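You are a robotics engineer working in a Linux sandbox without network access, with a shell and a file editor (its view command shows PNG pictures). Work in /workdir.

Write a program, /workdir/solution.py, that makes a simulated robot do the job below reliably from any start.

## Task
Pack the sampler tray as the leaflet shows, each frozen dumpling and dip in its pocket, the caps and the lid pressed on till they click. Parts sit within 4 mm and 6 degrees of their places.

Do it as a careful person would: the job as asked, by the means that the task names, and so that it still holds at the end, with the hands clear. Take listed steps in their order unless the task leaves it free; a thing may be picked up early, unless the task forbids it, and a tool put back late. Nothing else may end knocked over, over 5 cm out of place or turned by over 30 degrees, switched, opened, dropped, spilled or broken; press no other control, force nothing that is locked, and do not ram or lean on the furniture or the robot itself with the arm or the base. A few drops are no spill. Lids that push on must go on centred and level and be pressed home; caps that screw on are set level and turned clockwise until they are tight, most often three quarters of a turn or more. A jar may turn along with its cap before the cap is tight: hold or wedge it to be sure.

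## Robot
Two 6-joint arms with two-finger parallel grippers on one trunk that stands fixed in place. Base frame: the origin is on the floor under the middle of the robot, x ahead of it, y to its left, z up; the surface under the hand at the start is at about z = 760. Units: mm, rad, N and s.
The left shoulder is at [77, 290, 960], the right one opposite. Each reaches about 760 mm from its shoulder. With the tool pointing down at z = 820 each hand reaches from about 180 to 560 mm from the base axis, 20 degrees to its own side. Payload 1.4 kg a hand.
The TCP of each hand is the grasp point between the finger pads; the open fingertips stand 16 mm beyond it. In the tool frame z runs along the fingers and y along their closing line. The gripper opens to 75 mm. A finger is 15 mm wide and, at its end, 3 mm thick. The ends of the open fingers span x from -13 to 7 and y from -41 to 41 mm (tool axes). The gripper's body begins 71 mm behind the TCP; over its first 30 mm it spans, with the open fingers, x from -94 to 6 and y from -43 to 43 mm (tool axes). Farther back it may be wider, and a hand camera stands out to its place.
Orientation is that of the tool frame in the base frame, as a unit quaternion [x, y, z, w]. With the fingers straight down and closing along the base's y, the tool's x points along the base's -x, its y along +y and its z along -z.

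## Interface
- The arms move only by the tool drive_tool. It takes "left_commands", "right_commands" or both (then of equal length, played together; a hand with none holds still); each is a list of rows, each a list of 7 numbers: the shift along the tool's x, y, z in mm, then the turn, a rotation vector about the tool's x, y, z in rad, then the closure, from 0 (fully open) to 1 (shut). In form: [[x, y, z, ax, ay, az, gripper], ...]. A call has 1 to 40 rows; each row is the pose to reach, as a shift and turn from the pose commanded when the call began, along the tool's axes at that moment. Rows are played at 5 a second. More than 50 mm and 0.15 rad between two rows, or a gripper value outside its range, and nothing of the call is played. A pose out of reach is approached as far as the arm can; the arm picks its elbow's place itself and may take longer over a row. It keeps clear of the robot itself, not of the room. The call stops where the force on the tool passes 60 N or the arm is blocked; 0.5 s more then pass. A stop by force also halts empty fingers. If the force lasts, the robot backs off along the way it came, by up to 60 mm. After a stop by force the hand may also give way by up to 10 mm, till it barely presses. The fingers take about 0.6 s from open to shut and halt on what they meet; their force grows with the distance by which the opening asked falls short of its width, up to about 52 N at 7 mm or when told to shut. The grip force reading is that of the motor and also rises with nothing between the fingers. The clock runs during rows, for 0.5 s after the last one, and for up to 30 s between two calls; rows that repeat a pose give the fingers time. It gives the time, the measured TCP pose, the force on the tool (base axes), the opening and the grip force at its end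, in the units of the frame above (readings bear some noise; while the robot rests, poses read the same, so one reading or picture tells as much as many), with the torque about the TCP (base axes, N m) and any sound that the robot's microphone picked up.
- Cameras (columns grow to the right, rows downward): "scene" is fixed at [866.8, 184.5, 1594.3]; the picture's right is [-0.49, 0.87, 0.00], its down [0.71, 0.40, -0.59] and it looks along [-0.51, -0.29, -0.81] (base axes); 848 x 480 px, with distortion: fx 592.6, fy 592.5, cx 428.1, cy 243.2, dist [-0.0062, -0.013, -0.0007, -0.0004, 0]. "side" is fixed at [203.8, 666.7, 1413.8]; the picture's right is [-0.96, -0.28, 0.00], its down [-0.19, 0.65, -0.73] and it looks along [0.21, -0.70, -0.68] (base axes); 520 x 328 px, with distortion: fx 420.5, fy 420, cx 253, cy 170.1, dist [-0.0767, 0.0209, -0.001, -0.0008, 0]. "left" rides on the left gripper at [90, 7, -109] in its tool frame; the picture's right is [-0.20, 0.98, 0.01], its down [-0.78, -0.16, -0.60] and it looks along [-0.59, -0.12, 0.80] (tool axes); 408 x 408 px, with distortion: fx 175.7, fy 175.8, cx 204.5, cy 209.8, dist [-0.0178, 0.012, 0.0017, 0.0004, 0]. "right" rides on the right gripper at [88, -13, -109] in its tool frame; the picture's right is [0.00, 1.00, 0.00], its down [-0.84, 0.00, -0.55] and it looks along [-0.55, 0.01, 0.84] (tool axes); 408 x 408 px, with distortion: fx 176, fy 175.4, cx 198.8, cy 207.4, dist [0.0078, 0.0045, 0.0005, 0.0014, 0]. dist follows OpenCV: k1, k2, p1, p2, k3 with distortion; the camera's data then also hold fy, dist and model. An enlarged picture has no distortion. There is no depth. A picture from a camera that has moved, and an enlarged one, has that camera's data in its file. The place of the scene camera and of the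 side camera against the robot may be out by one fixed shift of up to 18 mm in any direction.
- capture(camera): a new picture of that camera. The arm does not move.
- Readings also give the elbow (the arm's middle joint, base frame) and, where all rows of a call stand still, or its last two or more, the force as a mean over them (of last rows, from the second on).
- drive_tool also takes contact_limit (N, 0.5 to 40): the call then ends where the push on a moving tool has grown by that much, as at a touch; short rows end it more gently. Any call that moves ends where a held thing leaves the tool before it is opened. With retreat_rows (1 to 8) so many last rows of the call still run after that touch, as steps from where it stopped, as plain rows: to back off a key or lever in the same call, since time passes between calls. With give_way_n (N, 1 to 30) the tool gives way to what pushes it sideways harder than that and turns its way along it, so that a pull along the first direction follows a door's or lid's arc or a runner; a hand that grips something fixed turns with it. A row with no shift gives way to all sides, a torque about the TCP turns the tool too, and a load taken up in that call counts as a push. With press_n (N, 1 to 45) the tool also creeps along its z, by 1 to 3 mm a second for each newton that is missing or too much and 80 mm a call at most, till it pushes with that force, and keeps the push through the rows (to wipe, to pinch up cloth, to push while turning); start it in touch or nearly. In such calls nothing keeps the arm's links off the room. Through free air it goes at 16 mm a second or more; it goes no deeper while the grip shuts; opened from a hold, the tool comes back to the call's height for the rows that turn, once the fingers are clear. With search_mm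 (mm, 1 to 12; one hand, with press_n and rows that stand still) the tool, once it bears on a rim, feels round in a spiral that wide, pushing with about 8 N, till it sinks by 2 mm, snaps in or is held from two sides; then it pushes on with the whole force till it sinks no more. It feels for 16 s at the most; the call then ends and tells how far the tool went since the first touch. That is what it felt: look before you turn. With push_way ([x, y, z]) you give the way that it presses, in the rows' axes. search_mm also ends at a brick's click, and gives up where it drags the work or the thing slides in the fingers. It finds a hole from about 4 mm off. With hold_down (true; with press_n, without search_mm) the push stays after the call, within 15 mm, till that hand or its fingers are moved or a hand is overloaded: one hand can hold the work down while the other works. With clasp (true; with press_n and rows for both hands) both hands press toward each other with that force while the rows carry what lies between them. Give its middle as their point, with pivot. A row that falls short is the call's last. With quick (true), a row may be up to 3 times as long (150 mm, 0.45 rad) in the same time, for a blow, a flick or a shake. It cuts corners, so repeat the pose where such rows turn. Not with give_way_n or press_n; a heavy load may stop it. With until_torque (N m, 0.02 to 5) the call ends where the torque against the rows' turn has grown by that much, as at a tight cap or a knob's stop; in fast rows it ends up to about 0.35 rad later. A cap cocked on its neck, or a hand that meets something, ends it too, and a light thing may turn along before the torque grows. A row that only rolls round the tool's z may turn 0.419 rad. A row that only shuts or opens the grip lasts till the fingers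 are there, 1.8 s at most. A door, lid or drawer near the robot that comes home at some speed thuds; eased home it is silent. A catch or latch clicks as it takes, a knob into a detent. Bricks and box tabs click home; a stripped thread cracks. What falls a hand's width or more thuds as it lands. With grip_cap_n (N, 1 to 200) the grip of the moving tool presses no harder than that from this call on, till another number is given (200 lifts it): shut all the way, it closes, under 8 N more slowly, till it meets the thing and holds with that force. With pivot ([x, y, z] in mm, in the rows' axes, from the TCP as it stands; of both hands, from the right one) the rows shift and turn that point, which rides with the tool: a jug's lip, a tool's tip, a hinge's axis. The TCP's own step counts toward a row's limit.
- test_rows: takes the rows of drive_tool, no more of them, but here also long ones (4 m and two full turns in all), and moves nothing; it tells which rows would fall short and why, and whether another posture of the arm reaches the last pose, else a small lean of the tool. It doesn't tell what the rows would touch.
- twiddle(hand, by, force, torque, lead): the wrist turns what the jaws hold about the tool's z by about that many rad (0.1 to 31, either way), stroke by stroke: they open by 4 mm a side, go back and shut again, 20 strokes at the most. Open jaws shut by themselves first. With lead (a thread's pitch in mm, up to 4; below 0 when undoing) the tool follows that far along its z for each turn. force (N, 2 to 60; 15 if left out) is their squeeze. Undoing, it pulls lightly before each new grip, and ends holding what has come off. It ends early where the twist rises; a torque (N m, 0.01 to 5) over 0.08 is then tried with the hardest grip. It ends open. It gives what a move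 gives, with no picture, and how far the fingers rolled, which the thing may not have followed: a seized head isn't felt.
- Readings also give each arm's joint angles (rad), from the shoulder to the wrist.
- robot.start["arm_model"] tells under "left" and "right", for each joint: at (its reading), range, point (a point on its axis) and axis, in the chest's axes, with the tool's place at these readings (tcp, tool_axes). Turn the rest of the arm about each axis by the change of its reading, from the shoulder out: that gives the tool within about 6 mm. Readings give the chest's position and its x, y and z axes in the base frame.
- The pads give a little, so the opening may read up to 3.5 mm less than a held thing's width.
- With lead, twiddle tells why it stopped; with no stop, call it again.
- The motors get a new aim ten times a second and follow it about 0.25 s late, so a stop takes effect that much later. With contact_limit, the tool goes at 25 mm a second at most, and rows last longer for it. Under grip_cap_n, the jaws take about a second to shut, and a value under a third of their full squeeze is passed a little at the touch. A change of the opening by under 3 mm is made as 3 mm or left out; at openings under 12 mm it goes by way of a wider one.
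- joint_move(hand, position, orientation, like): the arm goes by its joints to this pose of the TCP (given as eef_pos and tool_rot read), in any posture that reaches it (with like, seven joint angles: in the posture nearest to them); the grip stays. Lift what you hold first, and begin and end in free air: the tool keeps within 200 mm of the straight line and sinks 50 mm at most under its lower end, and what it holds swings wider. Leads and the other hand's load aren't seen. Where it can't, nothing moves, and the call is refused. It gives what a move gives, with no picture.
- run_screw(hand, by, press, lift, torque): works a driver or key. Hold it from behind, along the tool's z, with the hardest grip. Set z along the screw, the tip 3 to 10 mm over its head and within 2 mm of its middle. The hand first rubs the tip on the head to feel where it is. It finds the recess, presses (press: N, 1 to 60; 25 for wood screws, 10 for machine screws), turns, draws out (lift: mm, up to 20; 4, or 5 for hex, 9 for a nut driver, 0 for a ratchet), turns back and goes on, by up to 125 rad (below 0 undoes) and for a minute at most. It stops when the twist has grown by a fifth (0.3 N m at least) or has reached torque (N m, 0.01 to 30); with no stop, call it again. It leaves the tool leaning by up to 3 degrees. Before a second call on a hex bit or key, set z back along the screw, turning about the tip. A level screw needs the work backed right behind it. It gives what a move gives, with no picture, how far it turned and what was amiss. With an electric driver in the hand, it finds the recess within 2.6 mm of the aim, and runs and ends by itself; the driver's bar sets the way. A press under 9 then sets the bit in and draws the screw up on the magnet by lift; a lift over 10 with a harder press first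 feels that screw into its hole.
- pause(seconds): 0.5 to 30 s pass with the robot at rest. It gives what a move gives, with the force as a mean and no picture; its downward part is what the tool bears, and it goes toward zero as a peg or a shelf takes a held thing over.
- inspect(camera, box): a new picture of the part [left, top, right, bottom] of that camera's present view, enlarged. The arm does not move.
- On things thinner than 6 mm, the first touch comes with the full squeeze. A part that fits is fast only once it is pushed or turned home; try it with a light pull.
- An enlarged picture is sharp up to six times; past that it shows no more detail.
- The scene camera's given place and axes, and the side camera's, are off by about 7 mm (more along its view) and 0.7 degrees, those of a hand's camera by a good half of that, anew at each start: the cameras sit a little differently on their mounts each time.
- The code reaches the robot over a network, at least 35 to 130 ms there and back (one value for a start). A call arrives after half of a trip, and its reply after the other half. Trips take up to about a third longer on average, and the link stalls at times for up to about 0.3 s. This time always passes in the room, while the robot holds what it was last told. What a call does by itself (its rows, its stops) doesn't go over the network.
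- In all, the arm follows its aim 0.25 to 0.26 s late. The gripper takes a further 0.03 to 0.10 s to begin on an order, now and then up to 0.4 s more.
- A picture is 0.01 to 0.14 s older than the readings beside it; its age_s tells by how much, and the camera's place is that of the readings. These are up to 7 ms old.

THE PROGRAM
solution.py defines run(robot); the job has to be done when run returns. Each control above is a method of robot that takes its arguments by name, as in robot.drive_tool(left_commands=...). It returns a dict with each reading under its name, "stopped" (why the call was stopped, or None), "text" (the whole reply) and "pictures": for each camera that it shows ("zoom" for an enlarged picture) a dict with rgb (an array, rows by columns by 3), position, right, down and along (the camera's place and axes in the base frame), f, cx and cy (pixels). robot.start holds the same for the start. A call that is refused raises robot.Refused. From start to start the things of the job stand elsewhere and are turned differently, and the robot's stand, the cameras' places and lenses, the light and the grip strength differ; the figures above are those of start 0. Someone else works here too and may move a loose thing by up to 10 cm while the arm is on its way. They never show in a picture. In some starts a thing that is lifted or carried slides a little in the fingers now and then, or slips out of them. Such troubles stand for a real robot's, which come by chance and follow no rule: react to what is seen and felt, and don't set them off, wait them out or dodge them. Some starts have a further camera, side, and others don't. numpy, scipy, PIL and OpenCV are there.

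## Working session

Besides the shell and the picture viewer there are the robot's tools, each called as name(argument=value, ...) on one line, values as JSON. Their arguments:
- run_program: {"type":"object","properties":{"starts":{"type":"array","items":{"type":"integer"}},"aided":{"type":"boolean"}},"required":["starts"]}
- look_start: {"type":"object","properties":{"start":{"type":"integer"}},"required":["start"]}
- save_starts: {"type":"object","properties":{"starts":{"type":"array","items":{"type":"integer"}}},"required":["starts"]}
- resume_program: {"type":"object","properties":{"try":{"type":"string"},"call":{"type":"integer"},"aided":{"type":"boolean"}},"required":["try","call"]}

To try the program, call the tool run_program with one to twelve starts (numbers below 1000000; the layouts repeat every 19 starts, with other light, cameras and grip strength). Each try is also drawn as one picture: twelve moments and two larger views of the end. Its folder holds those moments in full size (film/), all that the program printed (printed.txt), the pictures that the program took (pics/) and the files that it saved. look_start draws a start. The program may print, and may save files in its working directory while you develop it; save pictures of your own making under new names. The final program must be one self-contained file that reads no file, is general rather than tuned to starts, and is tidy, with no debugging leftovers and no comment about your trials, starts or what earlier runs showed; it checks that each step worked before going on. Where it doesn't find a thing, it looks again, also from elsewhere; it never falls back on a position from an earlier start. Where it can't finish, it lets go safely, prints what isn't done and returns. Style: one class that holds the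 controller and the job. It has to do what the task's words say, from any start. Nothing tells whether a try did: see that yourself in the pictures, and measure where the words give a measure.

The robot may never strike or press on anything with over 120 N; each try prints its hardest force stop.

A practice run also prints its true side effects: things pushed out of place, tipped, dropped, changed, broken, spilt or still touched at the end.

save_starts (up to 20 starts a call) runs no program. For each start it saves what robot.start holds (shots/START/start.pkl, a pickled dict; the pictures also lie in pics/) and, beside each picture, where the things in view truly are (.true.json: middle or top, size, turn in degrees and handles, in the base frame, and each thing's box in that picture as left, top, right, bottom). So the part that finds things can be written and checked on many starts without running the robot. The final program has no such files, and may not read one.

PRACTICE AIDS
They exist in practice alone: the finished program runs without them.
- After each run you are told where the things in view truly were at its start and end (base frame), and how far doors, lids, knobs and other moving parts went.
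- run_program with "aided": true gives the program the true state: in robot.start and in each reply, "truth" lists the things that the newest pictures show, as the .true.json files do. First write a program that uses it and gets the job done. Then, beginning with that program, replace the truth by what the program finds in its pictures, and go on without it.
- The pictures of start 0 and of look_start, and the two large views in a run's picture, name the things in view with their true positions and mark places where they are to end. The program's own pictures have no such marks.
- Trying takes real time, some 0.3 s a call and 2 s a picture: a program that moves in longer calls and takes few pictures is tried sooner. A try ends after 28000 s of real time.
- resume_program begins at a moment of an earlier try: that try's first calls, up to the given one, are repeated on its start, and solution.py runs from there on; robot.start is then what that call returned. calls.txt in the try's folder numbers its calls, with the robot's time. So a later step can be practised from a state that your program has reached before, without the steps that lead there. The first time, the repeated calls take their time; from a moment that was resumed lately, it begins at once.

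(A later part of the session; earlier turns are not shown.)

```bash
cd /workdir && cat dev/spy.py dev/full.py dev/x6.py tools/mk.sh tools/n.sh tools/off.py tools/ed.py; ls tools
```

```text
import pickle, traceback, sys
PATIENCE=3
np.set_printoptions(precision=2,suppress=True,linewidth=200)
class Spy:
    def __init__(s,robot): s.r=robot;s.start=robot.start;s.Refused=robot.Refused;s.log=[];s.snaps={};s.tag=None;s.truth=robot.start.get('truth');s.out=open('notes.txt','w');s.last=robot.start
    def note(s,*a): print('%.0f #%d'%(s.last['time_s'],len(s.log)),*a,file=s.out,flush=True)
    def __getattr__(s,name):
        def call(**kw):
            r=getattr(s.r,name)(**kw)
            if 'truth' in r: s.truth=r['truth']
            if name in('inspect','capture'): s.log.append(dict(kind='pic',c=kw['camera'],pic=list(r['pictures'].values())[0],tag=s.tag,truth=r.get('truth'),state=s.P.state.copy()))
            else:
                s.last=r;s.log.append(dict(kind='move',kw=kw,r={k:v for k,v in r.items() if k not in('pictures','truth')}))
                odd=[l for l in r['text'].split('\n') if not l.startswith(('time_s','chest','left_','right_','left joints','right joints','stops so far'))]
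                if odd or r['stopped']: s.note('TEXT',r['stopped'],odd,[k for k in r if not k.startswith(('time_s','chest','left','right','text','stopped','truth','pictures'))])
            return r
        return call
    def save(s): pickle.dump(dict(log=s.log,start=s.start,snaps=s.snaps),open('log.pkl','wb'))
def dbg_img(v): return np.ascontiguousarray(((v.rgb[...,::-1]/255)**.8*255).astype(np.uint8))
def dbg_over(im,v,outline,pose,col=(0,0,255)):
    _,px,n=Packer.draw(v,outline,pose)
    for a,b in zip(np.clip(px,-999,9999),n): cv2.line(im,tuple(np.int32(a*16)),tuple(np.int32((a+1.5*b)*16)),col,1,cv2.LINE_AA,4)
    return im
def st(a,b): return step_between(a,b)/[1,1,1,DEG,DEG,DEG]
def resumed(robot,run,call,cls=None):
    L=pickle.load(open(f'/workdir/runs/{run}/log.pkl','rb'));S=Spy(robot);S.start=L['start'];P=S.P=(cls or Packer)(S)
    for e in L['log'][:call]:
        if e['kind']=='pic': P.state=e['state'];continue
        for h in SIDE:
            if h+'_commands' in e['kw']: a=P.arms[h];r=e['kw'][h+'_commands'][-1];a.aim=a.aim@nudge(r[:6]);a.closure=r[6]
        P.take_readings(e['r'])
    return S,P,L

class Dev(Packer):
    def note(s,*a): s.robot.note(*a)
    def truth(s,part,pose):
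        nm={'dumpling':part.colour+' dumpling','pot':part.colour+' dip','cap':'pot cap','lid':'sampler lid'}[part.kind.name]
        T=[t for t in s.robot.truth or [] if 'tilt' in t]
        for t in T:
            if 'black' in t['name']: s.tt=t
        L=[t for t in T if nm in t['name']]
        if not L or not hasattr(s,'tt'): return ''
        tp=lambda t:np.r_[np.array(t['centre'][:2])-s.tt['centre'][:2]+s.state[:2],s.table+t['foot_top_z'][0]-s.tt['foot_top_z'][0]]
        t=min(L,key=lambda t:np.linalg.norm(tp(t)-pose[:3,3]))
        return 'fit-true %s yaw %.0f tilt %s'%((pose[:3,3]-tp(t)).round(1),((heading(pose)/DEG-t['yaw']+90)%180-90)*(part.kind.turns==2),t['tilt'])
    def spy_fit(s,tag,view,outline,fit,start,extra=''):
        cv2.imwrite('v%04d_%s.jpg'%(len(s.robot.log),tag),dbg_over(dbg_img(view),view,outline,fit.pose))
        s.note('   ',tag,'sup %.2f shown %.2f sur %.1f'%(fit.support,fit.shown,fit.surprise),st(start,fit.pose).round(1),extra)
    def develop(s,c,p):
        v=super().develop(c,p);s.robot.log[-1].update(eye=v.eye,clear=np.packbits(v.clear>.5),fits=[]);v.n=len(s.robot.log)-1;return v
    def keep(s,who,view,part,pose,fit):
        s.robot.log[view.n]['fits'].append(dict(who=who,kind=part.kind.name,colour=part.colour,start=pose,pose=fit.pose,support=fit.support,score=getattr(fit,'merit',0)))
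        if who!='gather' or fit.merit>.62: s.spy_fit(who+'_'+part.colour+part.kind.name,view,s.outline_of(part.kind,pose),fit,pose,'sc %.2f '%getattr(fit,'merit',0)+s.truth(part,fit.pose))
    def refind(s,view,part,pose,*a):
        f=super().refind(view,part,pose,*a);s.keep(sys._getframe(1).f_code.co_name,view,part,pose,f);return f
    def measure(s,view,part,pose,*a):
        f=super().measure(view,part,pose,*a);who=sys._getframe(1).f_code.co_name
        if who=='measure_load': s.keep('held',view,part,pose,f)
        return f
    def settle(s,hand,tool,*a):
        n=len(s.robot.log);r=super().settle(hand,tool,*a);s.note('    settle',len(s.robot.log)-n,st(tool,s.true_tool(hand)).round(1),'' if r else 'FAR');return r
    def snapshot(s):
        s.robot.snaps[len(s.robot.log)]=pickle.dumps({k:v for k,v in vars(s).items() if k not in('robot','lenses','reply','search','check_filling')})
    def advance(s,slot): s.snapshot();s.robot.save();s.note('STEP',s.slots.index(slot) if 0 else [x is slot for x in s.slots].index(True),slot.colour,slot.kind.name);r=super().advance(slot);r or s.note('SETBACK');return r
    def spy_move(s,m):
        e=Rotation.from_matrix((m.grasp.tool@FINGERS_DOWN)[:3,:3]).as_euler('ZXY',degrees=True)
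        s.note('MOVE',m.hand,m.thing.pose[:3,3].round(),'yaw %.0f lean %.0f pitch %.0f cost %.1f'%(e[0],e[1],-e[2],m.cost),'to slot' if m.slot else 'RELAY %s'%m.spot[:3,3].round())
def restored(robot,run,call):
    L=pickle.load(open(f'/workdir/runs/{run}/log.pkl','rb'));S=Spy(robot);S.start=L['start'];P=S.P=Dev(S);vars(P).update(pickle.loads(L['snaps'][call]))
    for t in P.things+P.slots: t.kind={k.name:k for k in(DUMPLING,POT,CAP,LID)}[t.kind.name]
    S.log=L['log'][:call];S.snaps={k:v for k,v in L['snaps'].items() if k<=call};P.take_readings([e for e in S.log if e['kind']=='move'][-1]['r'])
    return S,P
def run(robot):
    S=Spy(robot);P=S.P=Dev(S)
    try: P.pack()
    except Exception: S.note(traceback.format_exc());print('crashed',traceback.format_exc()[-300:])
    finally: P.snapshot();S.save()
def tpose(P,t):
    T=[x for x in P.robot.truth if 'black' in x['name']]
    if T: P.tt=T[0]
    return np.r_[np.array(t['centre'][:2])-P.tt['centre'][:2]+P.state[:2],P.table+t['centre'][2]-P.tt['foot_top_z'][0]]
def portraits(P,only_toppled):
    S=P.robot;P.park(P.busy);S.capture(camera='scene');T=[t for t in S.truth if t['name'].endswith('dumpling') and 'tilt' in t]
    S.note('ALL',[(t['name'][7],t['tilt']) for t in T]);D=[(t,tpose(P,t)) for t in T if t['tilt']>8 or not only_toppled]
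    for i,(t,p) in enumerate(sorted(D,key=lambda d:d[1][1])):
        hand='left' if p[1]>0 else 'right'
        for k,e in enumerate([(-70,0,335),(-60,90,210),(-60,-90,210)]+[(150*np.cos(a),150*np.sin(a),140) for a in np.array([80,130,180,230,280])*DEG]):
            S.tag=('port',i,k,t,p);P.face(hand,p+corners(*[(-1,1)]*3)*((150,150,15) if k==0 else (35,35,18)),p+e,14)
    S.tag=None
def run(robot):
    S=Spy(robot);P=S.P=Dev(S);slip=round(robot.start['pictures']['scene']['position'][0],1) in (523.8,405.2,1032.3,208.5)
    try:
        P.prepare()
        if slip:
            DUMPLING.squeeze=18;P.search=lambda:0;P.check_filling=lambda:True
            for slot in P.slots[:-1]:
                for _ in range(2):
                    if slot.lies is None and any(t.kind is slot.kind and t.colour==slot.colour for t in P.things) and not P.advance(slot): P.withdraw()
            portraits(P,True)
        else:
            for slot in P.slots[9:13]:
                for rep in range(1+(slot.kind is CAP)):
                    if rep and slot.lies is not None and not slot.clicked: P.check_slot(P.busy,slot,0)
                    for _ in range(3):
                        if slot.lies is None and not P.advance(slot): P.withdraw()
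                if slot.kind is CAP and slot.lies is not None and not slot.clicked: P.advance(slot)
            P.search();P.snapshot();S.note('DROPS')
            for k,slot in enumerate(P.slots[:9]):
                if k in(5,8): continue
                m=P.plan(slot)
                if not P.pick_up(m): P.withdraw();continue
                a=P.random.uniform(0.2,1.1);p=m.thing.pose[:3,3]*(1-a)+a*P.seat(slot)[:3,3];h=m.hand
                P.travel(h,hand_pose((p[0],p[1],P.table+80),np.arctan2(p[1]-300*SIDE[h],p[0]-60),0.3,P.random.choice([-1,1])*0.8))
                P.things=[t for t in P.things if t is not m.thing];P.arms[h].load=None;P.set_fingers(h,60)
            portraits(P,False)
    except Exception: S.note(traceback.format_exc());print('crashed',traceback.format_exc()[-300:])
    finally: P.search=P.check_filling=None;P.snapshot();S.save()
cd /workdir; if [ "$1" = final ]; then cat src/*.py > solution.py; else cat src/[a-y]_*.py dev/spy.py dev/$1.py > solution.py; fi; python -c "import solution"
awk -v a=$2 -v b=$3 '{n=substr($2,2)+0} n>=a&&n<=b' /workdir/runs/$1/notes.txt | cut -d' ' -f2- | grep -E "${4:-.}" | tr -s ' ' | cut -c1-${5:-150}
import sys,glob,pickle,time,os
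os.environ['OMP_NUM_THREADS']='1';os.environ['OPENBLAS_NUM_THREADS']='1'
sys.path[:0]=['/workdir/tools']
from mont import mont
for f in sorted(glob.glob('/workdir/src/[a-y]_*.py')): SRC=globals().get('SRC','')+open(f).read()
open('/tmp/cat%d.py'%os.getpid(),'w').write(SRC)
exec(compile(SRC,'/tmp/cat%d.py'%os.getpid(),'exec'))
cv2.setNumThreads(1)
np.set_printoptions(precision=2,suppress=True,linewidth=170)
def load(run): return pickle.load(open(glob.glob(f'/workdir/runs/{run}')[0]+'/log.pkl','rb'))
def pics(L,tag=None,c=None): return [e for e in L['log'] if e['kind']=='pic' and tag in(None,e['tag']) and c in(None,e['c'])]
def show(ims,cols,name='a',scale=1,labels=None): cv2.imwrite(f'/workdir/view/{name}.png',mont(ims,cols,scale,labels))
def img(v,g=.7): return np.ascontiguousarray(((v.rgb[...,::-1]/255)**g*255*(.8+.2*v.clear[...,None])).astype(np.uint8))
def over(im,P,v,outline,pose,col=(0,0,255)):
    _,px,n=P.draw(v,outline,pose)
    for a,b in zip(np.clip(px,-999,9999),n): cv2.line(im,tuple(np.int32(a*16)),tuple(np.int32((a+1.5*b)*16)),col,1,cv2.LINE_AA,4)
    return im
def replay(L,P):
    for e in L['log']:
        if e['kind']=='move': P.take_readings(e['r'])
        else: yield e,P.develop(e['c'],e['pic'])
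def calibrated(run,tags=None):
    """Packer with final calibration, views with eyes refined on the tray, truth mapped into its frame."""
    L=load('006_start'+run);P=Packer(SimpleNamespace(start=L['start']));P.state,P.spread=pickle.load(open(f'/workdir/runs/006_start{run}/state.pkl','rb'));V=[]
    for e,v in replay(L,P):
        if tags and e['tag'] not in tags: continue
        v.tag=e['tag'];v.c=e['c'];v.good=False
        if v.hand:
            f=P.align(v,'grey',P.tray_outline,P.tray_pose(),P.tray_spread(v),3)
            if f.support>.7 and f.shown>.3: v.eye=P.tray_pose()@np.linalg.solve(f.pose,v.eye);v.good=True
        V.append(v)
    T=[t for t in L['start']['truth'] if 'tilt' in t];tr=[t for t in T if 'black' in t['name']][0]
    for t in T: t['pose']=shift(*(np.array(t['centre'][:2])-tr['centre'][:2]+P.state[:2]),P.table+t['foot_top_z'][0]-tr['foot_top_z'][0])@turn(2,t['yaw']*DEG)
    return P,V,T
def crop(v,X,size=300,m=1.25):
    px=project(v,X);c=(px.min(0)+px.max(0))/2;r=np.ptp(px,axis=0).max()/2*m;k=size/2/r
    A=np.array([[k,0,size/2-k*c[0]],[0,k,size/2-k*c[1]]])
    return SimpleNamespace(**{**vars(v),'rgb':np.clip(cv2.warpAffine(v.rgb,A,(size,size),flags=cv2.INTER_CUBIC),0,255),'clear':cv2.warpAffine(v.clear,A,(size,size)),'tints':cv2.warpAffine(v.tints,A,(size,size)),'f':v.f*k,'centre':A@[*v.centre,1],'guides':{}})
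RUNS='20 22 24 26 27 28 29 31 32 34 37'.split()
def cached(r):
    s,V,T=pickle.load(open(f'/tmp/views{r}.pkl','rb'));P=Packer.__new__(Packer);P.state=s;P.random=np.random.default_rng(0);P.things=[]
    return P,[SimpleNamespace(**{**v,**{k:np.float32(v[k]) for k in('rgb','tints','clear')}}) for v in V],T
def grey(g,k): return cv2.cvtColor(np.uint8(np.clip(128+(g-np.median(g))*k,0,255)),cv2.COLOR_GRAY2BGR)
KINDS={k.name:k for k in(DUMPLING,POT,CAP,LID)}
def views(run,want=None):
    L=load(run);P=Packer(SimpleNamespace(start=L['start']));P.note=lambda*a:0;P.spy_fit=lambda*a:0;P.L=L
    for n,e in enumerate(L['log']):
        if e['kind']=='move': P.take_readings(e['r']) if 'left_eef_pos' in e['r'] else 0
        elif want is None or want(n+1,e): P.state=e['state'];v=P.develop(e['c'],e['pic']);v.eye=e['eye'].copy();v.n=n+1;yield P,e,v
def sub(f,a,b,n=1):
    f=f if '/' in f else '/workdir/src/'+f
    s=open(f).read();assert s.count(a)>=1,(f,a);assert n==0 or s.count(a)==1,('many',f,a);open(f,'w').write(s.replace(a,b))
def between(f,a,z,b):
    f=f if '/' in f else '/workdir/src/'+f
    s=open(f).read();i=s.index(a);j=s.index(z,i+1) if z else len(s);open(f,'w').write(s[:i]+b+s[j:])
bad.py
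calls.py
ed.py
jq.py
kin0.py
kinfit.py
kinfit2.py
lagdata.py
lagshow.py
lg.py
mk.sh
mkparts.py
mkwhite.py
mont.py
n.sh
off.py
reach.py
sum.py
t_aim.py
t_block.py
t_br.py
t_cache.py
t_cache2.py
t_cal.py
t_cap.py
t_cap2.py
t_cap3.py
t_close.py
t_col.py
t_conf.py
t_conf2.py
t_conf3.py
t_conf4.py
t_conf5.py
t_cons.py
t_fric.py
t_fric2.py
t_fric3.py
t_fric4.py
t_fric5.py
t_fric6.py
t_gath.py
t_joint.py
t_kin3.py
t_kin4.py
t_kin5.py
t_kin6.py
t_kin7.py
t_kin8.py
t_kin9.py
t_lay.py
t_leaf.py
t_lid.py
t_lid2.py
t_low.py
t_model.py
t_plan.py
t_plate.py
t_plate2.py
t_pleat.py
t_ramp.py
t_rel.py
t_rel2.py
t_shape.py
t_shape2.py
t_slip.py
t_slip2.py
t_spot.py
t_sync.py
t_tip.py
t_tip2.py
t_tip3.py
t_tip4.py
t_tip5.py
t_tray.py
t_w2.py
t_w3.py
t_w4.py
t_white.py
t_z.py
tips.py
trayfit.py
trayfit2.py
vw.py
```

```bash
cd /workdir && sh tools/n.sh 019_start53 690 1010 . 210 | head -120
```

```text
#690 tray sup 0.82 shown 0.53 sur 0.6 [ 0.3 0.1 -0. -0. -0.1 0. ] 
#690 check_slot_greendumpling sup 0.45 shown 1.00 sur 0.6 [-1.5 0.2 0.1 0.4 -0. 1. ] sc 0.61 fit-true [-1.5 1.3 0.1] yaw 0 tilt 0
#690 check green dumpling 0.45 [-1.49 0.17 0.06 0.39 -0. 0.98]
#693 tray sup 0.73 shown 0.30 sur 1.9 [ 1.1 0.4 -0. -0.1 0.1 0.1] 
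#693 check_slot_greendumpling sup 0.67 shown 1.00 sur 0.3 [-0.3 0.5 0.1 0.1 0.1 0.6] sc 0.70 fit-true [-0.9 0.4 0.2] yaw 0 tilt 0
#693 check green dumpling 0.67 [-0.35 0.55 0.12 0.05 0.08 0.63]
#694 tray sup 0.77 shown 0.28 sur 2.7 [ 0.1 0.2 0. -0.2 0.2 0.2] 
#694 check_slot_greendumpling sup 0.77 shown 1.00 sur 0.9 [ 2.1 0.6 -0.1 0.3 -0.7 -2. ] sc 0.78 fit-true [-1.6 -0.6 -0. ] yaw -1 tilt 0
#694 check green dumpling 0.77 [ 2.06 0.63 -0.08 0.29 -0.67 -1.99]
#695 tray sup 0.80 shown 0.17 sur 3.0 [-0.5 0.5 -0.4 -0.3 0.1 -0.1] 
#695 check_slot_greendumpling sup 0.00 shown 0.00 sur 0.0 [-0. 0. 0. 0. -0. -0.] sc 0.00 fit-true [ 1.7 -0.4 0.1] yaw -1 tilt 0
#695 check green dumpling 0 [-0. 0. 0. 0. -0. -0.]
#698 tray sup 0.85 shown 0.64 sur 3.0 [ 0.2 -1.1 0.8 -0. 0.2 -0.2] 
#698 check_slot_greendumpling sup 0.89 shown 1.00 sur 0.5 [-0.8 -1.3 -0.1 0.1 -0.1 1. ] sc 0.85 fit-true [ 0.1 0.2 -0. ] yaw 0 tilt 0
#698 check green dumpling 0.89 [-0.79 -1.26 -0.1 0.14 -0.08 0.96]
#699 tray sup 0.95 shown 0.34 sur 0.4 [-0.1 0.1 0.1 -0. 0. -0. ] 
#699 check_slot_purpledumpling sup 0.92 shown 0.58 sur 0.3 [-0.5 0. 0.1 0.2 0.1 0.3] sc 0.83 fit-true [-0.8 0.3 0.1] yaw 1 tilt 0
#699 check purple dumpling 0.92 [-0.54 0.01 0.06 0.19 0.12 0.27]
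#700 tray sup 0.87 shown 0.68 sur 1.7 [ 0.1 -0.1 0.3 -0. 0.2 0.1] 
#700 check_slot_purpledumpling sup 0.77 shown 1.00 sur 0.6 [ 1.7 0.9 -0. 0.1 0.1 3.1] sc 0.80 fit-true [-0.7 0.7 0. ] yaw 0 tilt 0
#700 check purple dumpling 0.77 [ 1.75 0.93 -0.03 0.09 0.12 3.09]
#701 tray sup 0.89 shown 0.66 sur 1.6 [ 0. -0. 0. 0.1 0. 0. ] 
#701 check_slot_purpledumpling sup 0.98 shown 0.72 sur 0.4 [-0.5 0.7 -0.1 0.2 -0. -1.6] sc 0.88 fit-true [-0.6 0.4 -0. ] yaw -0 tilt 0
#701 check purple dumpling 0.98 [-0.47 0.67 -0.11 0.15 -0.03 -1.59]
#701 MOVE right [ 556. -378. 760.] yaw 90 lean 0 pitch 24 cost 1.7 to slot
#703 confirm_teallid sup 0.96 shown 1.00 sur 0.6 [ 4.5 -2.6 0.9 -0.1 -0. -0.3] sc 0.89 fit-true [-1. -0.8 1.9] yaw 0 tilt 0
#704 settle 0 [-0.6 -0.3 -1.4 0.1 0.2 0.1] 
#705 confirm_teallid sup 0.97 shown 1.00 sur 0.4 [ 0.3 -0. -0.8 -0. -0.1 -0.9] sc 0.90 fit-true [-0.8 -1. 1.1] yaw -1 tilt 0
#708 settle 2 [ 0.1 -0.5 0.9 -0.1 0.1 0.2] 
#709 confirm_teallid sup 0.93 shown 1.00 sur 0.5 [-0.1 0.2 -0.2 0. -0. -0.9] sc 0.87 fit-true [-0.8 -0.8 0.9] yaw -2 tilt 0
#710 gripped 56.6 56.048601073515826 [-0.41 0.28 1. 0. -0. -0.01]
#712 held_teallid sup 0.92 shown 0.70 sur 2.6 [ 0.6 -1.2 0.9 1. -0.5 1.2] sc 0.00 fit-true [-2.7 -1.5 4.8] yaw -1 tilt 1
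#714 tray sup 0.79 shown 0.92 sur 2.2 [-0.9 1. 1. 0.2 -0. 0.1] 
#714 held_teallid sup 0.90 shown 0.70 sur 0.7 [-0.2 -0.3 0.2 0.3 0.1 0.1] sc 0.00 fit-true [-5.1 0. 6.7] yaw -1 tilt 3
#716 tray sup 0.75 shown 0.84 sur 3.6 [-1. -0.7 -1.5 -0.2 0.2 0.2] 
#716 held_teallid sup 0.88 shown 0.70 sur 0.6 [-0.1 -0.2 0.2 0.2 0. -0.1] sc 0.00 fit-true [-4.9 -0.1 5.2] yaw -0 tilt 2
#723 settle 7 [ 0.3 0. -0.1 -0.2 -0.8 0.1] 
#724 lower 0 [ 1.59 2.6 7.73 0.6 -0.29 -0.21] [-1.8, -1.4, 0.7] 56.6
#725 lower 2 [ 1.41 2.68 6.37 0.7 -0.42 -0.07] [0.4, 1.6, 4.2] 56.6
#726 lower 5 [ 1.4 2.72 5.79 0.76 -0.4 -0.14] [-0.2, 1.0, 2.8] 56.6
#728 tray sup 0.77 shown 0.83 sur 2.4 [ 0.3 -0.5 -1. -0.1 0.1 0. ] 
#728 held_teallid sup 0.87 shown 0.70 sur 0.4 [-0.1 -0.1 0.1 0.1 0.1 0.1] sc 0.00 fit-true [-4.6 -1.1 6.5] yaw -1 tilt 3
#735 settle 7 [ 0.5 0.2 -0.5 0.1 -0.3 -0. ] 
#736 lower 0 [ 0.32 1.53 7.47 0.51 -0.23 -0.05] [0.4, 1.2, 4.8] 56.6
#737 lower 2 [ 0.33 1.65 7.36 0.53 -0.23 -0.06] [1.7, 2.2, 5.1] 56.6
#738 lower 5 [ 1.07 2.55 6.68 0.72 -0.41 -0.14] [1.9, 1.2, 4.2] 56.6
#740 tray sup 0.76 shown 0.83 sur 1.3 [ 0.8 0. -0.1 -0. 0.1 0. ] 
#740 held_teallid sup 0.86 shown 0.70 sur 0.2 [-0.1 -0. 0.1 0. 0.1 0.1] sc 0.00 fit-true [-5.1 -1.2 6.8] yaw -0 tilt 3
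#747 settle 7 [-0.9 0.9 0. 0.3 -0.4 -0.2] 
#748 lower 0 [ 0.02 0.29 6.87 0.14 -0.44 0.03] [1.5, 1.7, 3.8] 56.6
#749 lower 2 [ 0.01 0.27 6.72 0.13 -0.43 0.03] [1.0, 2.5, 3.8] 56.6
#750 lower 5 [ 0.01 0.85 6.22 0.22 -0.45 0.09] [0.8, 2.5, 5.9] 56.6
#752 tray sup 0.74 shown 0.84 sur 2.6 [-0.4 0.9 1.3 0.2 0.1 0.2] 
#752 held_teallid sup 0.87 shown 0.70 sur 0.1 [ 0.1 -0.1 0. 0. 0.1 0. ] sc 0.00 fit-true [-5. -1.3 7.3] yaw -1 tilt 3
#753 settle 1 [-0.5 -0.1 -1.1 0.5 0.1 -0.1] 
#754 lower 0 [ 0.63 0.49 5.53 0.06 -0.46 -0.04] [3.2, 2.2, 5.3] 56.6
#755 lower 2 [ 0.6 0.74 4.87 0.12 -0.46 -0.04] [3.0, 2.6, 5.2] 56.6
#756 lower 5 [ 0.59 0.94 4.5 0.15 -0.46 -0.04] [2.4, 1.6, 8.7] 56.6
#757 eased [ 0.33 -0.86 0.96 0.03 -0.54 -0.02]
#760 tray sup 0.79 shown 0.78 sur 2.1 [ 0.5 -1.2 -0.8 -0.1 0. -0.4] 
#760 check_slot_teallid sup 0.87 shown 1.00 sur 1.0 [ 0.6 7.8 0.6 -0.2 0. 1. ] sc 0.86 fit-true [1.7 0.4 1.1] yaw 0 tilt 3
#760 check teal lid 0.87 [ 0.57 7.82 0.59 -0.16 0.04 0.98]
#763 tray sup 0.64 shown 0.78 sur 1.1 [-0.6 -0.7 -0.4 -0. 0.1 0.1] 
#763 check_slot_teallid sup 0.68 shown 1.00 sur 0.2 [ 0.8 9.3 0.2 0. -0.1 0.2] sc 0.76 fit-true [3.3 0.5 0.8] yaw -0 tilt 3
#763 check teal lid 0.68 [ 0.81 9.34 0.2 0. -0.08 0.25]
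#766 tray sup 0.82 shown 0.94 sur 1.7 [-0.6 0.2 -0.2 0.1 0.2 0.1] 
#766 check_slot_teallid sup 0.88 shown 1.00 sur 0.7 [ 0.9 7.8 0.4 -0.3 -0.1 0.6] sc 0.85 fit-true [1.8 0.1 0.9] yaw -0 tilt 3
#766 check teal lid 0.88 [ 0.89 7.81 0.37 -0.29 -0.07 0.61]
#766 SETBACK
#766 STEP 13 teal lid
#766 MOVE right [ 594. -116. 765.] yaw 90 lean 0 pitch 30 cost 1.9 to slot
#768 confirm_teallid sup 0.91 shown 1.00 sur 1.2 [ 0.1 -3.5 3.1 -0.1 -0. -0.3] sc 0.86 fit-true [-1.6 -0.9 4. ] yaw -0 tilt 3
#769 settle 0 [-1.8 0.3 -1.5 0.1 -0.3 -0.1] 
#770 confirm_teallid sup 0.90 shown 1.00 sur 0.3 [ 0.1 0.5 -0.3 0. -0.1 -0.9] sc 0.87 fit-true [-1.1 -0.8 3.7] yaw -1 tilt 3
#774 settle 3 [-0.5 0.2 -0.4 0. 0.5 -0.1] 
#775 confirm_teallid sup 0.76 shown 1.00 sur 1.0 [-0.7 0.1 0.9 0. -0. -1.3] sc 0.79 fit-true [-1.1 -0.1 4.7] yaw -3 tilt 3
#776 gripped 56.6 56.05808464755231 [-0.29 0.37 -0.15 0.01 0. -0.02]
#778 held_teallid sup 0.81 shown 0.73 sur 3.2 [ 0.1 -2.6 0.8 1.5 -0.5 1.5] sc 0.00 fit-true [-3.5 -0.7 7.4] yaw -1 tilt 3
#780 tray sup 0.78 shown 0.82 sur 1.2 [ 0.3 0.2 -0.3 -0. 0.1 0. ] 
#780 held_teallid sup 0.71 shown 0.73 sur 0.6 [ 0.4 -0.2 0.2 0.2 -0.1 0. ] sc 0.00 fit-true [-4.9 -1.1 10. ] yaw -1 tilt 5
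#782 tray sup 0.74 shown 0.82 sur 1.5 [-0.8 -0.2 -0.2 -0. 0.1 0.1] 
#782 held_teallid sup 0.71 shown 0.73 sur 0.2 [-0.1 0.1 0. 0.1 0.1 -0.3] sc 0.00 fit-true [-4.8 -1.8 9.4] yaw -1 tilt 5
#785 settle 3 [ 0.3 -0.1 0.4 0.5 0.1 -0.1] 
#786 lower 0 [ 0.27 2.81 6.39 0.46 -0.41 -0.01] [0.0, 0.1, -0.4] 56.6
#787 lower 2 [ 0.57 7.15 4.72 1.45 -0.34 -0.08] [-1.6, 1.3, 2.8] 56.6
#788 lower 5 [ 0.62 6.86 4.33 1.44 -0.34 -0.08] [0.0, 1.8, 3.2] 56.6
#790 tray sup 0.73 shown 0.80 sur 1.5 [ 0.2 -0.2 0.6 0.1 0.1 0.1] 
#790 held_teallid sup 0.75 shown 0.73 sur 0.3 [-0.1 -0.1 0.1 0.1 0.1 0. ] sc 0.00 fit-true [-4.9 -1.4 9.2] yaw -1 tilt 5
#792 settle 2 [ 0.6 -0.3 0.9 0.4 -0. -0.1] 
#793 lower 0 [ 0.24 4.01 6.18 0.81 -0.05 -0.13] [-0.4, 0.8, 0.9] 56.6
#794 lower 2 [ 0.64 6.97 4.74 1.49 -0.2 0.06] [-0.4, 0.5, 1.5] 56.6
#795 lower 5 [ 0.64 6.83 4.49 1.45 -0.22 0.07] [1.2, 1.8, 3.5] 56.6
#797 tray sup 0.74 shown 0.82 sur 1.1 [-0.2 -0.3 0.1 -0. 0.1 0.2] 
#797 held_teallid sup 0.72 shown 0.73 sur 0.2 [-0.1 -0.1 0. 0. 0. 0.1] sc 0.00 fit-true [-5.4 -0.6 9.9] yaw -1 tilt 5
#804 settle 7 [ 0.9 -0. -0.1 0.1 -0. -0. ] 
#805 lower 0 [-0.18 4.31 5.91 0.9 -0.04 0.05] [-0.1, 0.6, 1.4] 56.6
#806 lower 2 [-0.18 7.16 4.74 1.48 -0.04 0.03] [0.8, 0.6, 2.3] 56.6
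#807 lower 5 [ 0.06 6.62 4.42 1.4 -0.11 0.11] [-0.4, -0.1, 2.4] 56.6
#809 tray sup 0.73 shown 0.83 sur 1.5 [-0. -0.3 -0. -0. 0. 0.4] 
#809 held_teallid sup 0.70 shown 0.73 sur 0.2 [-0. -0.1 0.1 0. 0.1 0.1] sc 0.00 fit-true [-5.7 -1.1 10.4] yaw -1 tilt 5
#810 settle 1 [-0.4 -0.1 0.4 0.1 0. -0. ] 
#811 lower 0 [ 0.24 5.88 5.66 1.13 -0.16 0.05] [1.7, 1.5, 0.8] 56.6
#812 lower 2 [ 0.67 7.44 4.76 1.47 -0.26 -0.02] [-0.2, 0.7, 3.0] 56.6
#813 lower 5 [ 1. 7.27 4.04 1.49 -0.34 -0.06] [-0.7, 1.1, 3.2] 56.6
#815 tray sup 0.73 shown 0.80 sur 1.0 [ 0.5 -0. 0.2 -0. 0. -0.2] 
#815 held_teallid sup 0.74 shown 0.73 sur 0.1 [-0.1 -0.1 0. 0. 0. 0.2] sc 0.00 fit-true [-5.2 -1. 9.4] yaw -1 tilt 5
#818 settle 3 [-0.1 -0.3 0.8 0.3 -0.2 -0.2] 
#819 lower 0 [-0.04 3.01 5.85 0.77 -0.14 -0.04] [-1.8, 0.4, 1.5] 56.6
#820 lower 2 [ 0.02 5.56 4.98 1.33 -0.16 0. ] [-2.3, -0.5, 0.6] 56.6
#821 lower 5 [-0.04 6.08 4.53 1.46 -0.13 0.01] [-0.6, 0.2, 3.8] 56.6
#823 tray sup 0.73 shown 0.81 sur 0.9 [-0.3 -0.1 -0.1 -0. 0. 0.3] 
#823 held_teallid sup 0.76 shown 0.73 sur 0.0 [ 0. 0. -0. -0. 0. 0.] sc 0.00 fit-true [-5.6 -0.4 10.2] yaw -0 tilt 5
#825 settle 2 [ 0.3 0.2 0.1 0. -0. -0. ] 
#826 lower 0 [ 0.25 3.49 5.44 0.89 -0.11 -0.03] [-2.7, -0.3, 0.6] 56.6
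#827 lower 2 [ 0.12 4.75 5.31 1.12 -0.09 -0.03] [-0.3, -0.3, 1.4] 56.6
#828 lower 5 [ 0.26 6.6 4.42 1.45 -0.12 -0.06] [-1.1, 0.2, 2.6] 56.6
#830 tray sup 0.74 shown 0.82 sur 0.4 [ 0. -0. -0. -0. -0. 0.1] 
#830 held_teallid sup 0.68 shown 0.73 sur 0.1 [ 0.1 0. -0. -0. -0.1 -0. ] sc 0.00 fit-true [-6. -0.5 10.2] yaw -1 tilt 5
#837 settle 7 [ 2.5 -0.2 -0.7 0.2 0.9 -0.1] 
#838 lower 0 [-0.06 6.11 5.8 1.07 -0.1 0.08] [0.5, 0.5, 2.1] 56.6
```

```bash
cd /workdir/tools && cat vw.py && python vw.py 019_start53 709 712 716 760 && sh n.sh 019_start43 730 800 . 170 | grep -v check | head -60
```

```text
from off import *
fs=[]
for a in sys.argv[1:]:
    if '_start' in a: run=a;continue
    n,_,k=a.partition(':');lo,_,hi=n.partition('-')
    for i in range(int(lo),int(hi or lo)+1): fs+=sorted(glob.glob(f'/workdir/runs/{run}/v{i:04d}_*{k}*.jpg'))
show([cv2.imread(f) for f in fs],4,'a',1,[os.path.basename(f)[1:-4] for f in fs]);print(len(fs))
6
#731 tray sup 0.61 shown 0.88 sur 0.5 [-1.3 -1. -0.2 0. 0. 0. ] 
#734 tray sup 0.41 shown 1.00 sur 0.5 [-0.4 -1.3 -0.2 -0. 0.1 -0.2] 
#737 tray sup 0.62 shown 0.54 sur 0.5 [-1.2 -1.4 0.3 0. -0. -0.3] 
#739 tray sup 0.69 shown 0.61 sur 3.6 [-0.7 0.9 -1.1 0. 0.3 0.5] 
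#739 held_teallid sup 0.69 shown 0.77 sur 3.2 [ 1. -2.5 -1. 0.7 0.2 -0. ] sc 0.00 fit-true [ -7.2 -10.1 6. ] yaw 0 tilt 2
#741 tray sup 0.64 shown 0.71 sur 1.8 [-0.7 0. 0.5 -0. -0.1 -0.3] 
#741 held_teallid sup 0.62 shown 0.77 sur 0.9 [-0.3 0.3 -0.3 -0.4 0.2 -0.2] sc 0.00 fit-true [-7.3 -9.7 5.4] yaw -0 tilt 2
#748 settle 7 [ 1. -0.5 0.8 -0.7 1.5 0.8] 
#749 lower 0 [ 2.59 2.91 8.18 0.23 -0.2 -0.17] [-0.5, 0.5, 2.4] 55.4
#750 lower 2 [ 2.24 4.86 7.06 0.96 -0.18 -0.21] [-0.2, 0.1, 2.3] 55.4
#751 lower 5 [ 2.2 5.08 7. 1.01 -0.21 -0.15] [-1.0, -0.8, 1.6] 55.4
#753 tray sup 0.58 shown 0.72 sur 2.3 [-0.7 1.5 -0.1 -0. 0.2 -0.2] 
#753 tray sup 0.58 shown 0.72 sur 1.2 [-0.8 1.7 -0.1 -0.1 0.1 -0.4] 
#753 held_teallid sup 0.57 shown 0.75 sur 0.7 [-0.3 0. -0.2 -0.2 0.1 -0.2] sc 0.00 fit-true [-6.2 -8.5 5.8] yaw -1 tilt 3
#753 measure_load_teallid sup 0.58 shown 0.75 sur 0.4 [-0.6 0. -0.4 -0.9 0.3 0.5] sc 0.56 fit-true [-6.5 -8.3 5.7] yaw 0 tilt 3
#760 settle 7 [ 6.2 -0.1 3.7 -0.3 1.5 0.4] FAR
#762 tray sup 0.59 shown 0.73 sur 1.0 [-2.1 1.9 -0. -0.1 0.1 -0.2] 
#762 tray sup 0.59 shown 0.73 sur 1.0 [-2. 1.8 0. -0.1 0.1 -0.1] 
#762 held_teallid sup 0.60 shown 0.73 sur 0.3 [ 0.1 -0. -0. -0.3 -0. -0.1] sc 0.00 fit-true [-7.4 -7.8 6.4] yaw -1 tilt 3
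#762 measure_load_teallid sup 0.61 shown 0.75 sur 0.4 [-0.6 0.4 -0.3 -0.8 0.3 0.3] sc 0.58 fit-true [-7.5 -7. 6.1] yaw -0 tilt 3
#769 settle 7 [ 4.1 -1.2 2.8 -0.4 1.5 0.6] 
#770 lower 0 [ 2.45 3.61 6.39 0.48 -0.18 -0.28] [0.2, 0.0, 2.9] 55.4
#771 lower 2 [ 1.33 5.33 6.18 0.99 -0.18 0.03] [-1.7, -1.6, 2.7] 55.4
#772 lower 5 [ 1.51 5.89 5.95 1.16 -0.21 -0.05] [-0.9, -1.6, 1.3] 55.4
#774 tray sup 0.60 shown 0.72 sur 1.2 [-1.6 1.8 0.3 -0.1 0.1 -0.2] 
#774 tray sup 0.61 shown 0.72 sur 2.2 [-1.6 1.7 0.4 -0.1 0.2 -0.2] 
#774 held_teallid sup 0.62 shown 0.75 sur 0.5 [-0.2 0.1 -0.1 -0.3 -0.1 -0.1] sc 0.00 fit-true [-6. -6.1 7.4] yaw -0 tilt 4
#774 measure_load_teallid sup 0.65 shown 0.75 sur 0.5 [-0.9 0.4 -0.5 -1.2 0.4 0.8] sc 0.60 fit-true [-6.3 -5.4 7. ] yaw 0 tilt 4
#781 settle 7 [ 4.9 -2.3 2.4 -0.4 2.1 1.1] FAR
#783 tray sup 0.59 shown 0.72 sur 1.1 [-1.9 1.6 -0.1 -0. 0.1 -0.1] 
#783 tray sup 0.58 shown 0.72 sur 1.2 [-1.9 1.6 -0.1 -0.1 0.1 -0.1] 
#783 held_teallid sup 0.59 shown 0.75 sur 0.4 [-0.2 -0.1 -0. -0.2 0.2 -0.1] sc 0.00 fit-true [-6.7 -6.6 6. ] yaw -1 tilt 3
#783 measure_load_teallid sup 0.61 shown 0.75 sur 0.5 [-0.9 0.4 -0.4 -0.9 0.6 1. ] sc 0.58 fit-true [-6.9 -5.8 5.6] yaw 0 tilt 3
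#790 settle 7 [ 7.4 -0.4 3. -0.4 1.3 0.6] FAR
#790 SETBACK
#795 settle 2 [ 2.1 1. 0.1 -0.3 0.3 0.4] 
#796 lower 0 [ 3.02 2.87 4.27 0.55 -0.3 -0.05] [1.6, 0.6, 0.5] 55.4
#797 lower 2 [ 3.02 4.76 3.95 0.94 -0.39 0.05] [1.7, -0.3, 0.6] 55.4
#798 lower 5 [ 3.27 5.65 3.21 1.18 -0.4 0.06] [-0.3, -1.4, 1.4] 55.4
#799 eased [ 0.18 0.57 1.66 1.08 -0.04 -0.03]
```

View /workdir/view/a.png

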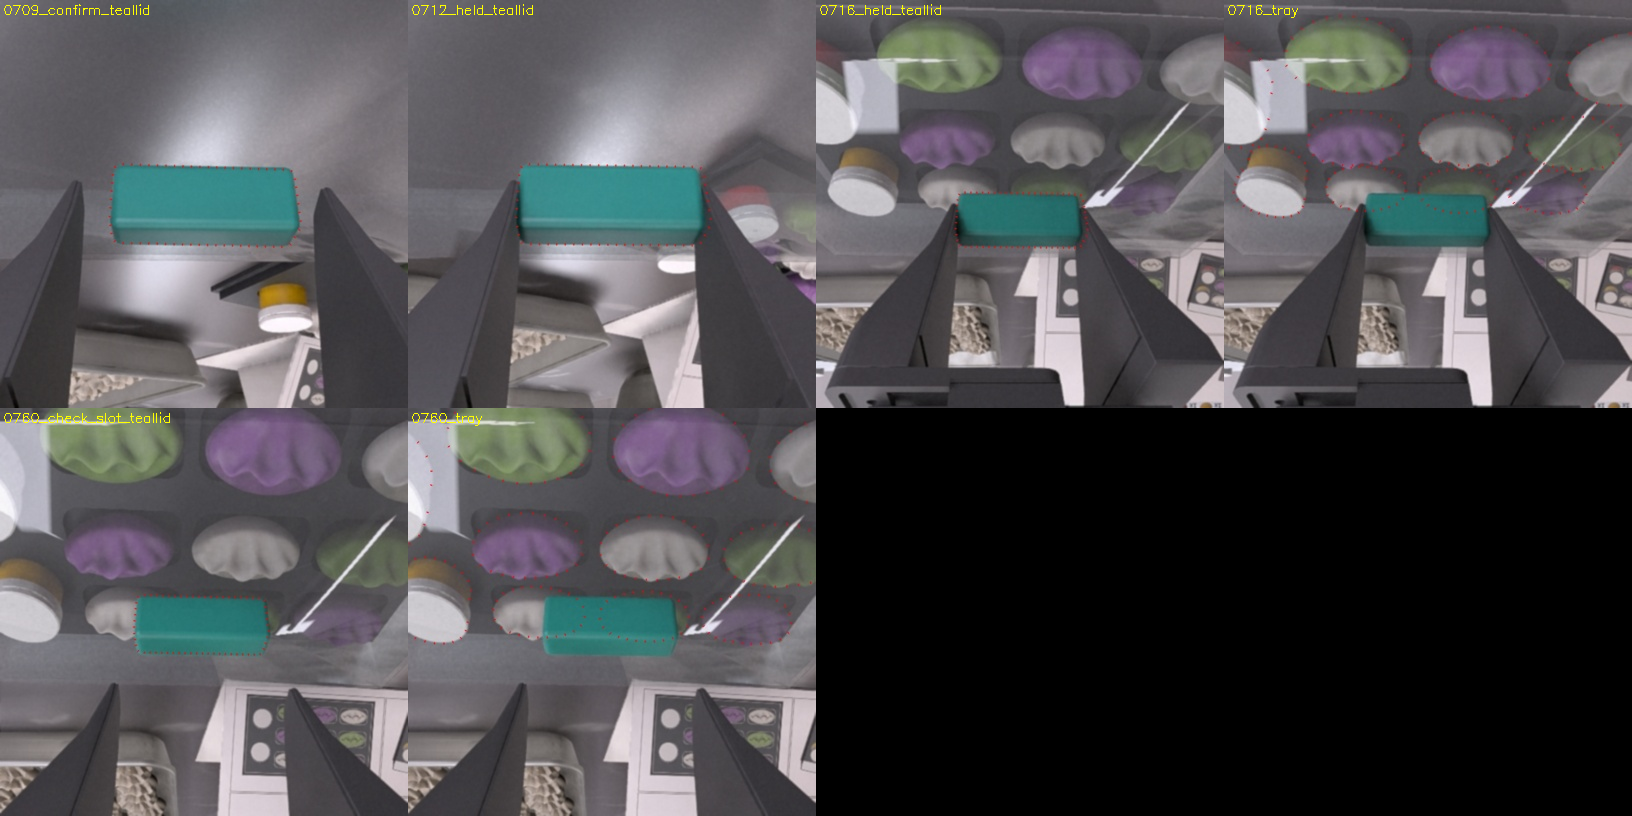

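```bash
cd /workdir/runs && for r in 01[5679]_start*; do awk -v r=$r '/STEP 13/{on=1} on&&/MOVE/{m=$4" "$0; sub(/.*\] /,"",m); m=$4" "m; c=0; k++} on&&/confirm_teallid/{a=$0; sub(/.*fit-true/,"",a)} on&&/held_teallid/{c++; b=$0; sub(/.*sur/,"",b); sub(/sc 0.00 fit-true/,"",b); if(c==1&&k==1) h=b; if(c==3&&k==1){sub(/.*\] +\[/,"[",b); print r,m,"|",a,"|",h,"|",b}}' $r/notes.txt; done | tr -s ' ' | sed 's/to slot//; s/_start/_/; s/lean 0//' | cut -c1-230
```

```text
016_19 right yaw -0  pitch 6 cost 0.1  | [-4.4 -0.7 2.8] yaw 0 tilt 0 | 0.3 [ 0. -0.1 -0.1 -0.1 -0. 0.2] [-5.3 0.3 5. ] yaw 0 tilt 1 | [ 1.1 -1.5 3.7] yaw 0 tilt 1
016_33 right yaw -0  pitch 12 cost 0.4  | [-2.3 0.1 1.5] yaw -0 tilt 0 | 1.9 [ 2.5 -1.1 0.4 -0. -0.8 0.9] [-1.3 -1.8 2. ] yaw 0 tilt 1 | [0.9 0.3 2.4] yaw 1 tilt 1
016_55 right yaw -0  pitch 6 cost 0.1  | [-2.1 -3.9 2.6] yaw -0 tilt 0 | 0.7 [-0.2 -0.9 -0. -0.3 0.2 0. ] [-3. -4.2 4.3] yaw -0 tilt 1 | [ 0.9 -2.3 2.8] yaw -0 tilt 0
017_13 right yaw -0  pitch 18 cost 0.5  | [-4.6 0.4 1.4] yaw -0 tilt 0 | 0.8 [ 0.3 -1. -0.1 -0.1 -0.2 0.7] [-4.7 0.8 2.3] yaw 1 tilt 0 | [-0.8 -1.9 2.2] yaw 1 tilt 1
017_2 right yaw -0  pitch 12 cost 0.4  | [-0.8 1.6 2.5] yaw -0 tilt 0 | 0.3 [ 0.1 -0.2 -0.1 0.1 -0.1 -0.3] [-1. 1.1 3. ] yaw -0 tilt 0 | [ 0. -3.2 2.5] yaw -0 tilt 0
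017_20 right yaw 90  pitch 30 cost 2.1  | [1.8 3.2 1.3] yaw -2 tilt 0 | 3.7 [-0.3 -1.7 1.2 1.6 -0.6 1.3] [1.7 4.9 4.4] yaw -1 tilt 0 | [-5. 0.2 8.2] yaw -1 tilt 3
017_24 right yaw 90  pitch 48 cost 4.0  | [-2.8 -0.9 0.2] yaw 0 tilt 0 | 4.2 [-0. -1.6 1.3 2.2 -0.3 -0.9] [-3.7 -2.2 4.4] yaw -1 tilt 2 | [-2.4 -4.4 4.3] yaw -1 tilt 3
017_3 right yaw -0  pitch 12 cost 0.5  | [0.3 3.3 1.7] yaw -0 tilt 0 | 1.1 [ 0.7 0.8 0. -0. -0.2 1.9] [0.4 2.8 3.1] yaw 2 tilt 1 | [ 0.3 -2.8 1.8] yaw 0 tilt 0
017_6 right yaw -0  pitch 12 cost 0.3  | [-2.2 -1.4 2.7] yaw -0 tilt 0 | 0.5 [ 0.1 -0.5 -0.1 -0. -0.1 0.3] [-1.7 -1.5 2.3] yaw 0 tilt 0 | [-1.4 -1.8 1.9] yaw -0 tilt 0
017_8 right yaw -0  pitch 6 cost 0.4  | [-0. -0.9 1.6] yaw -0 tilt 0 | 0.7 [ 0.5 0.7 0. 0.3 0.1 -0.6] [-0.4 -0.2 1.9] yaw -1 tilt 0 | [ 1.2 -1.4 2.2] yaw -0 tilt 0
019_16 right yaw -0  pitch 6 cost 0.2  | [0.9 4.1 3.8] yaw 0 tilt 0 | 1.1 [ 0. -1.5 -0.1 0.3 0.3 0.1] [0.5 3.9 4.8] yaw -1 tilt 0 | [ 0.9 -2.8 3.3] yaw -1 tilt 0
019_24 right yaw 90  pitch 48 cost 3.8  | [-0.7 -1.6 0.2] yaw -6 tilt 0 | 3.7 [ 0.8 -3.1 0.5 2.5 -0.4 2.4] [-0.5 -6.5 5.3] yaw -4 tilt 2 | [-3.8 -5. 5.7] yaw -3 tilt 4
019_37 right yaw -0  pitch 6 cost 0.1  | [-0.7 -1.7 1.9] yaw 1 tilt 0 | 0.8 [ 0.2 -0.6 -0.1 0.5 0.2 0.7] [-0.6 -1.5 1.9] yaw 1 tilt 0 | [ 1.1 -2.1 1.4] yaw -0 tilt 0
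019_4 right yaw -0  pitch 24 cost 1.2  | [-1.8 1.4 3.5] yaw 0 tilt 0 | 0.7 [ 0.5 -0.4 -0.1 0.2 -0.5 -0.3] [-1.6 2. 5.3] yaw -0 tilt 1 | [ 0.7 -2.5 2.2] yaw -0 tilt 0
019_43 right yaw 90  pitch 48 cost 3.8  | [-2.7 1.2 0.6] yaw -1 tilt 0 | 3.6 [ 1.7 -2.1 1. 2. -0.4 0.1] [-2.7 -1.2 5.3] yaw -1 tilt 1 | [ -7.2 -10.1 6. ] yaw 0 tilt 2
019_46 right yaw -0  pitch 6 cost 0.4  | [ 0.1 -3.3 4. ] yaw -0 tilt 0 | 1.7 [-1.1 -2.1 -0.2 0.4 0.4 0.4] [-2. -2.2 4.7] yaw 0 tilt 0 | [ 0.5 -2.7 4. ] yaw -1 tilt 1
019_9 right yaw -0  pitch 18 cost 0.7  | [-1.4 -1.4 3. ] yaw 0 tilt 0 | 0.9 [ 0.5 -1.2 0. 0.1 -0.3 0.5] [-2.1 0.6 2.8] yaw 2 tilt 0 | [-1.9 -2.1 2.5] yaw 2 tilt 0
```

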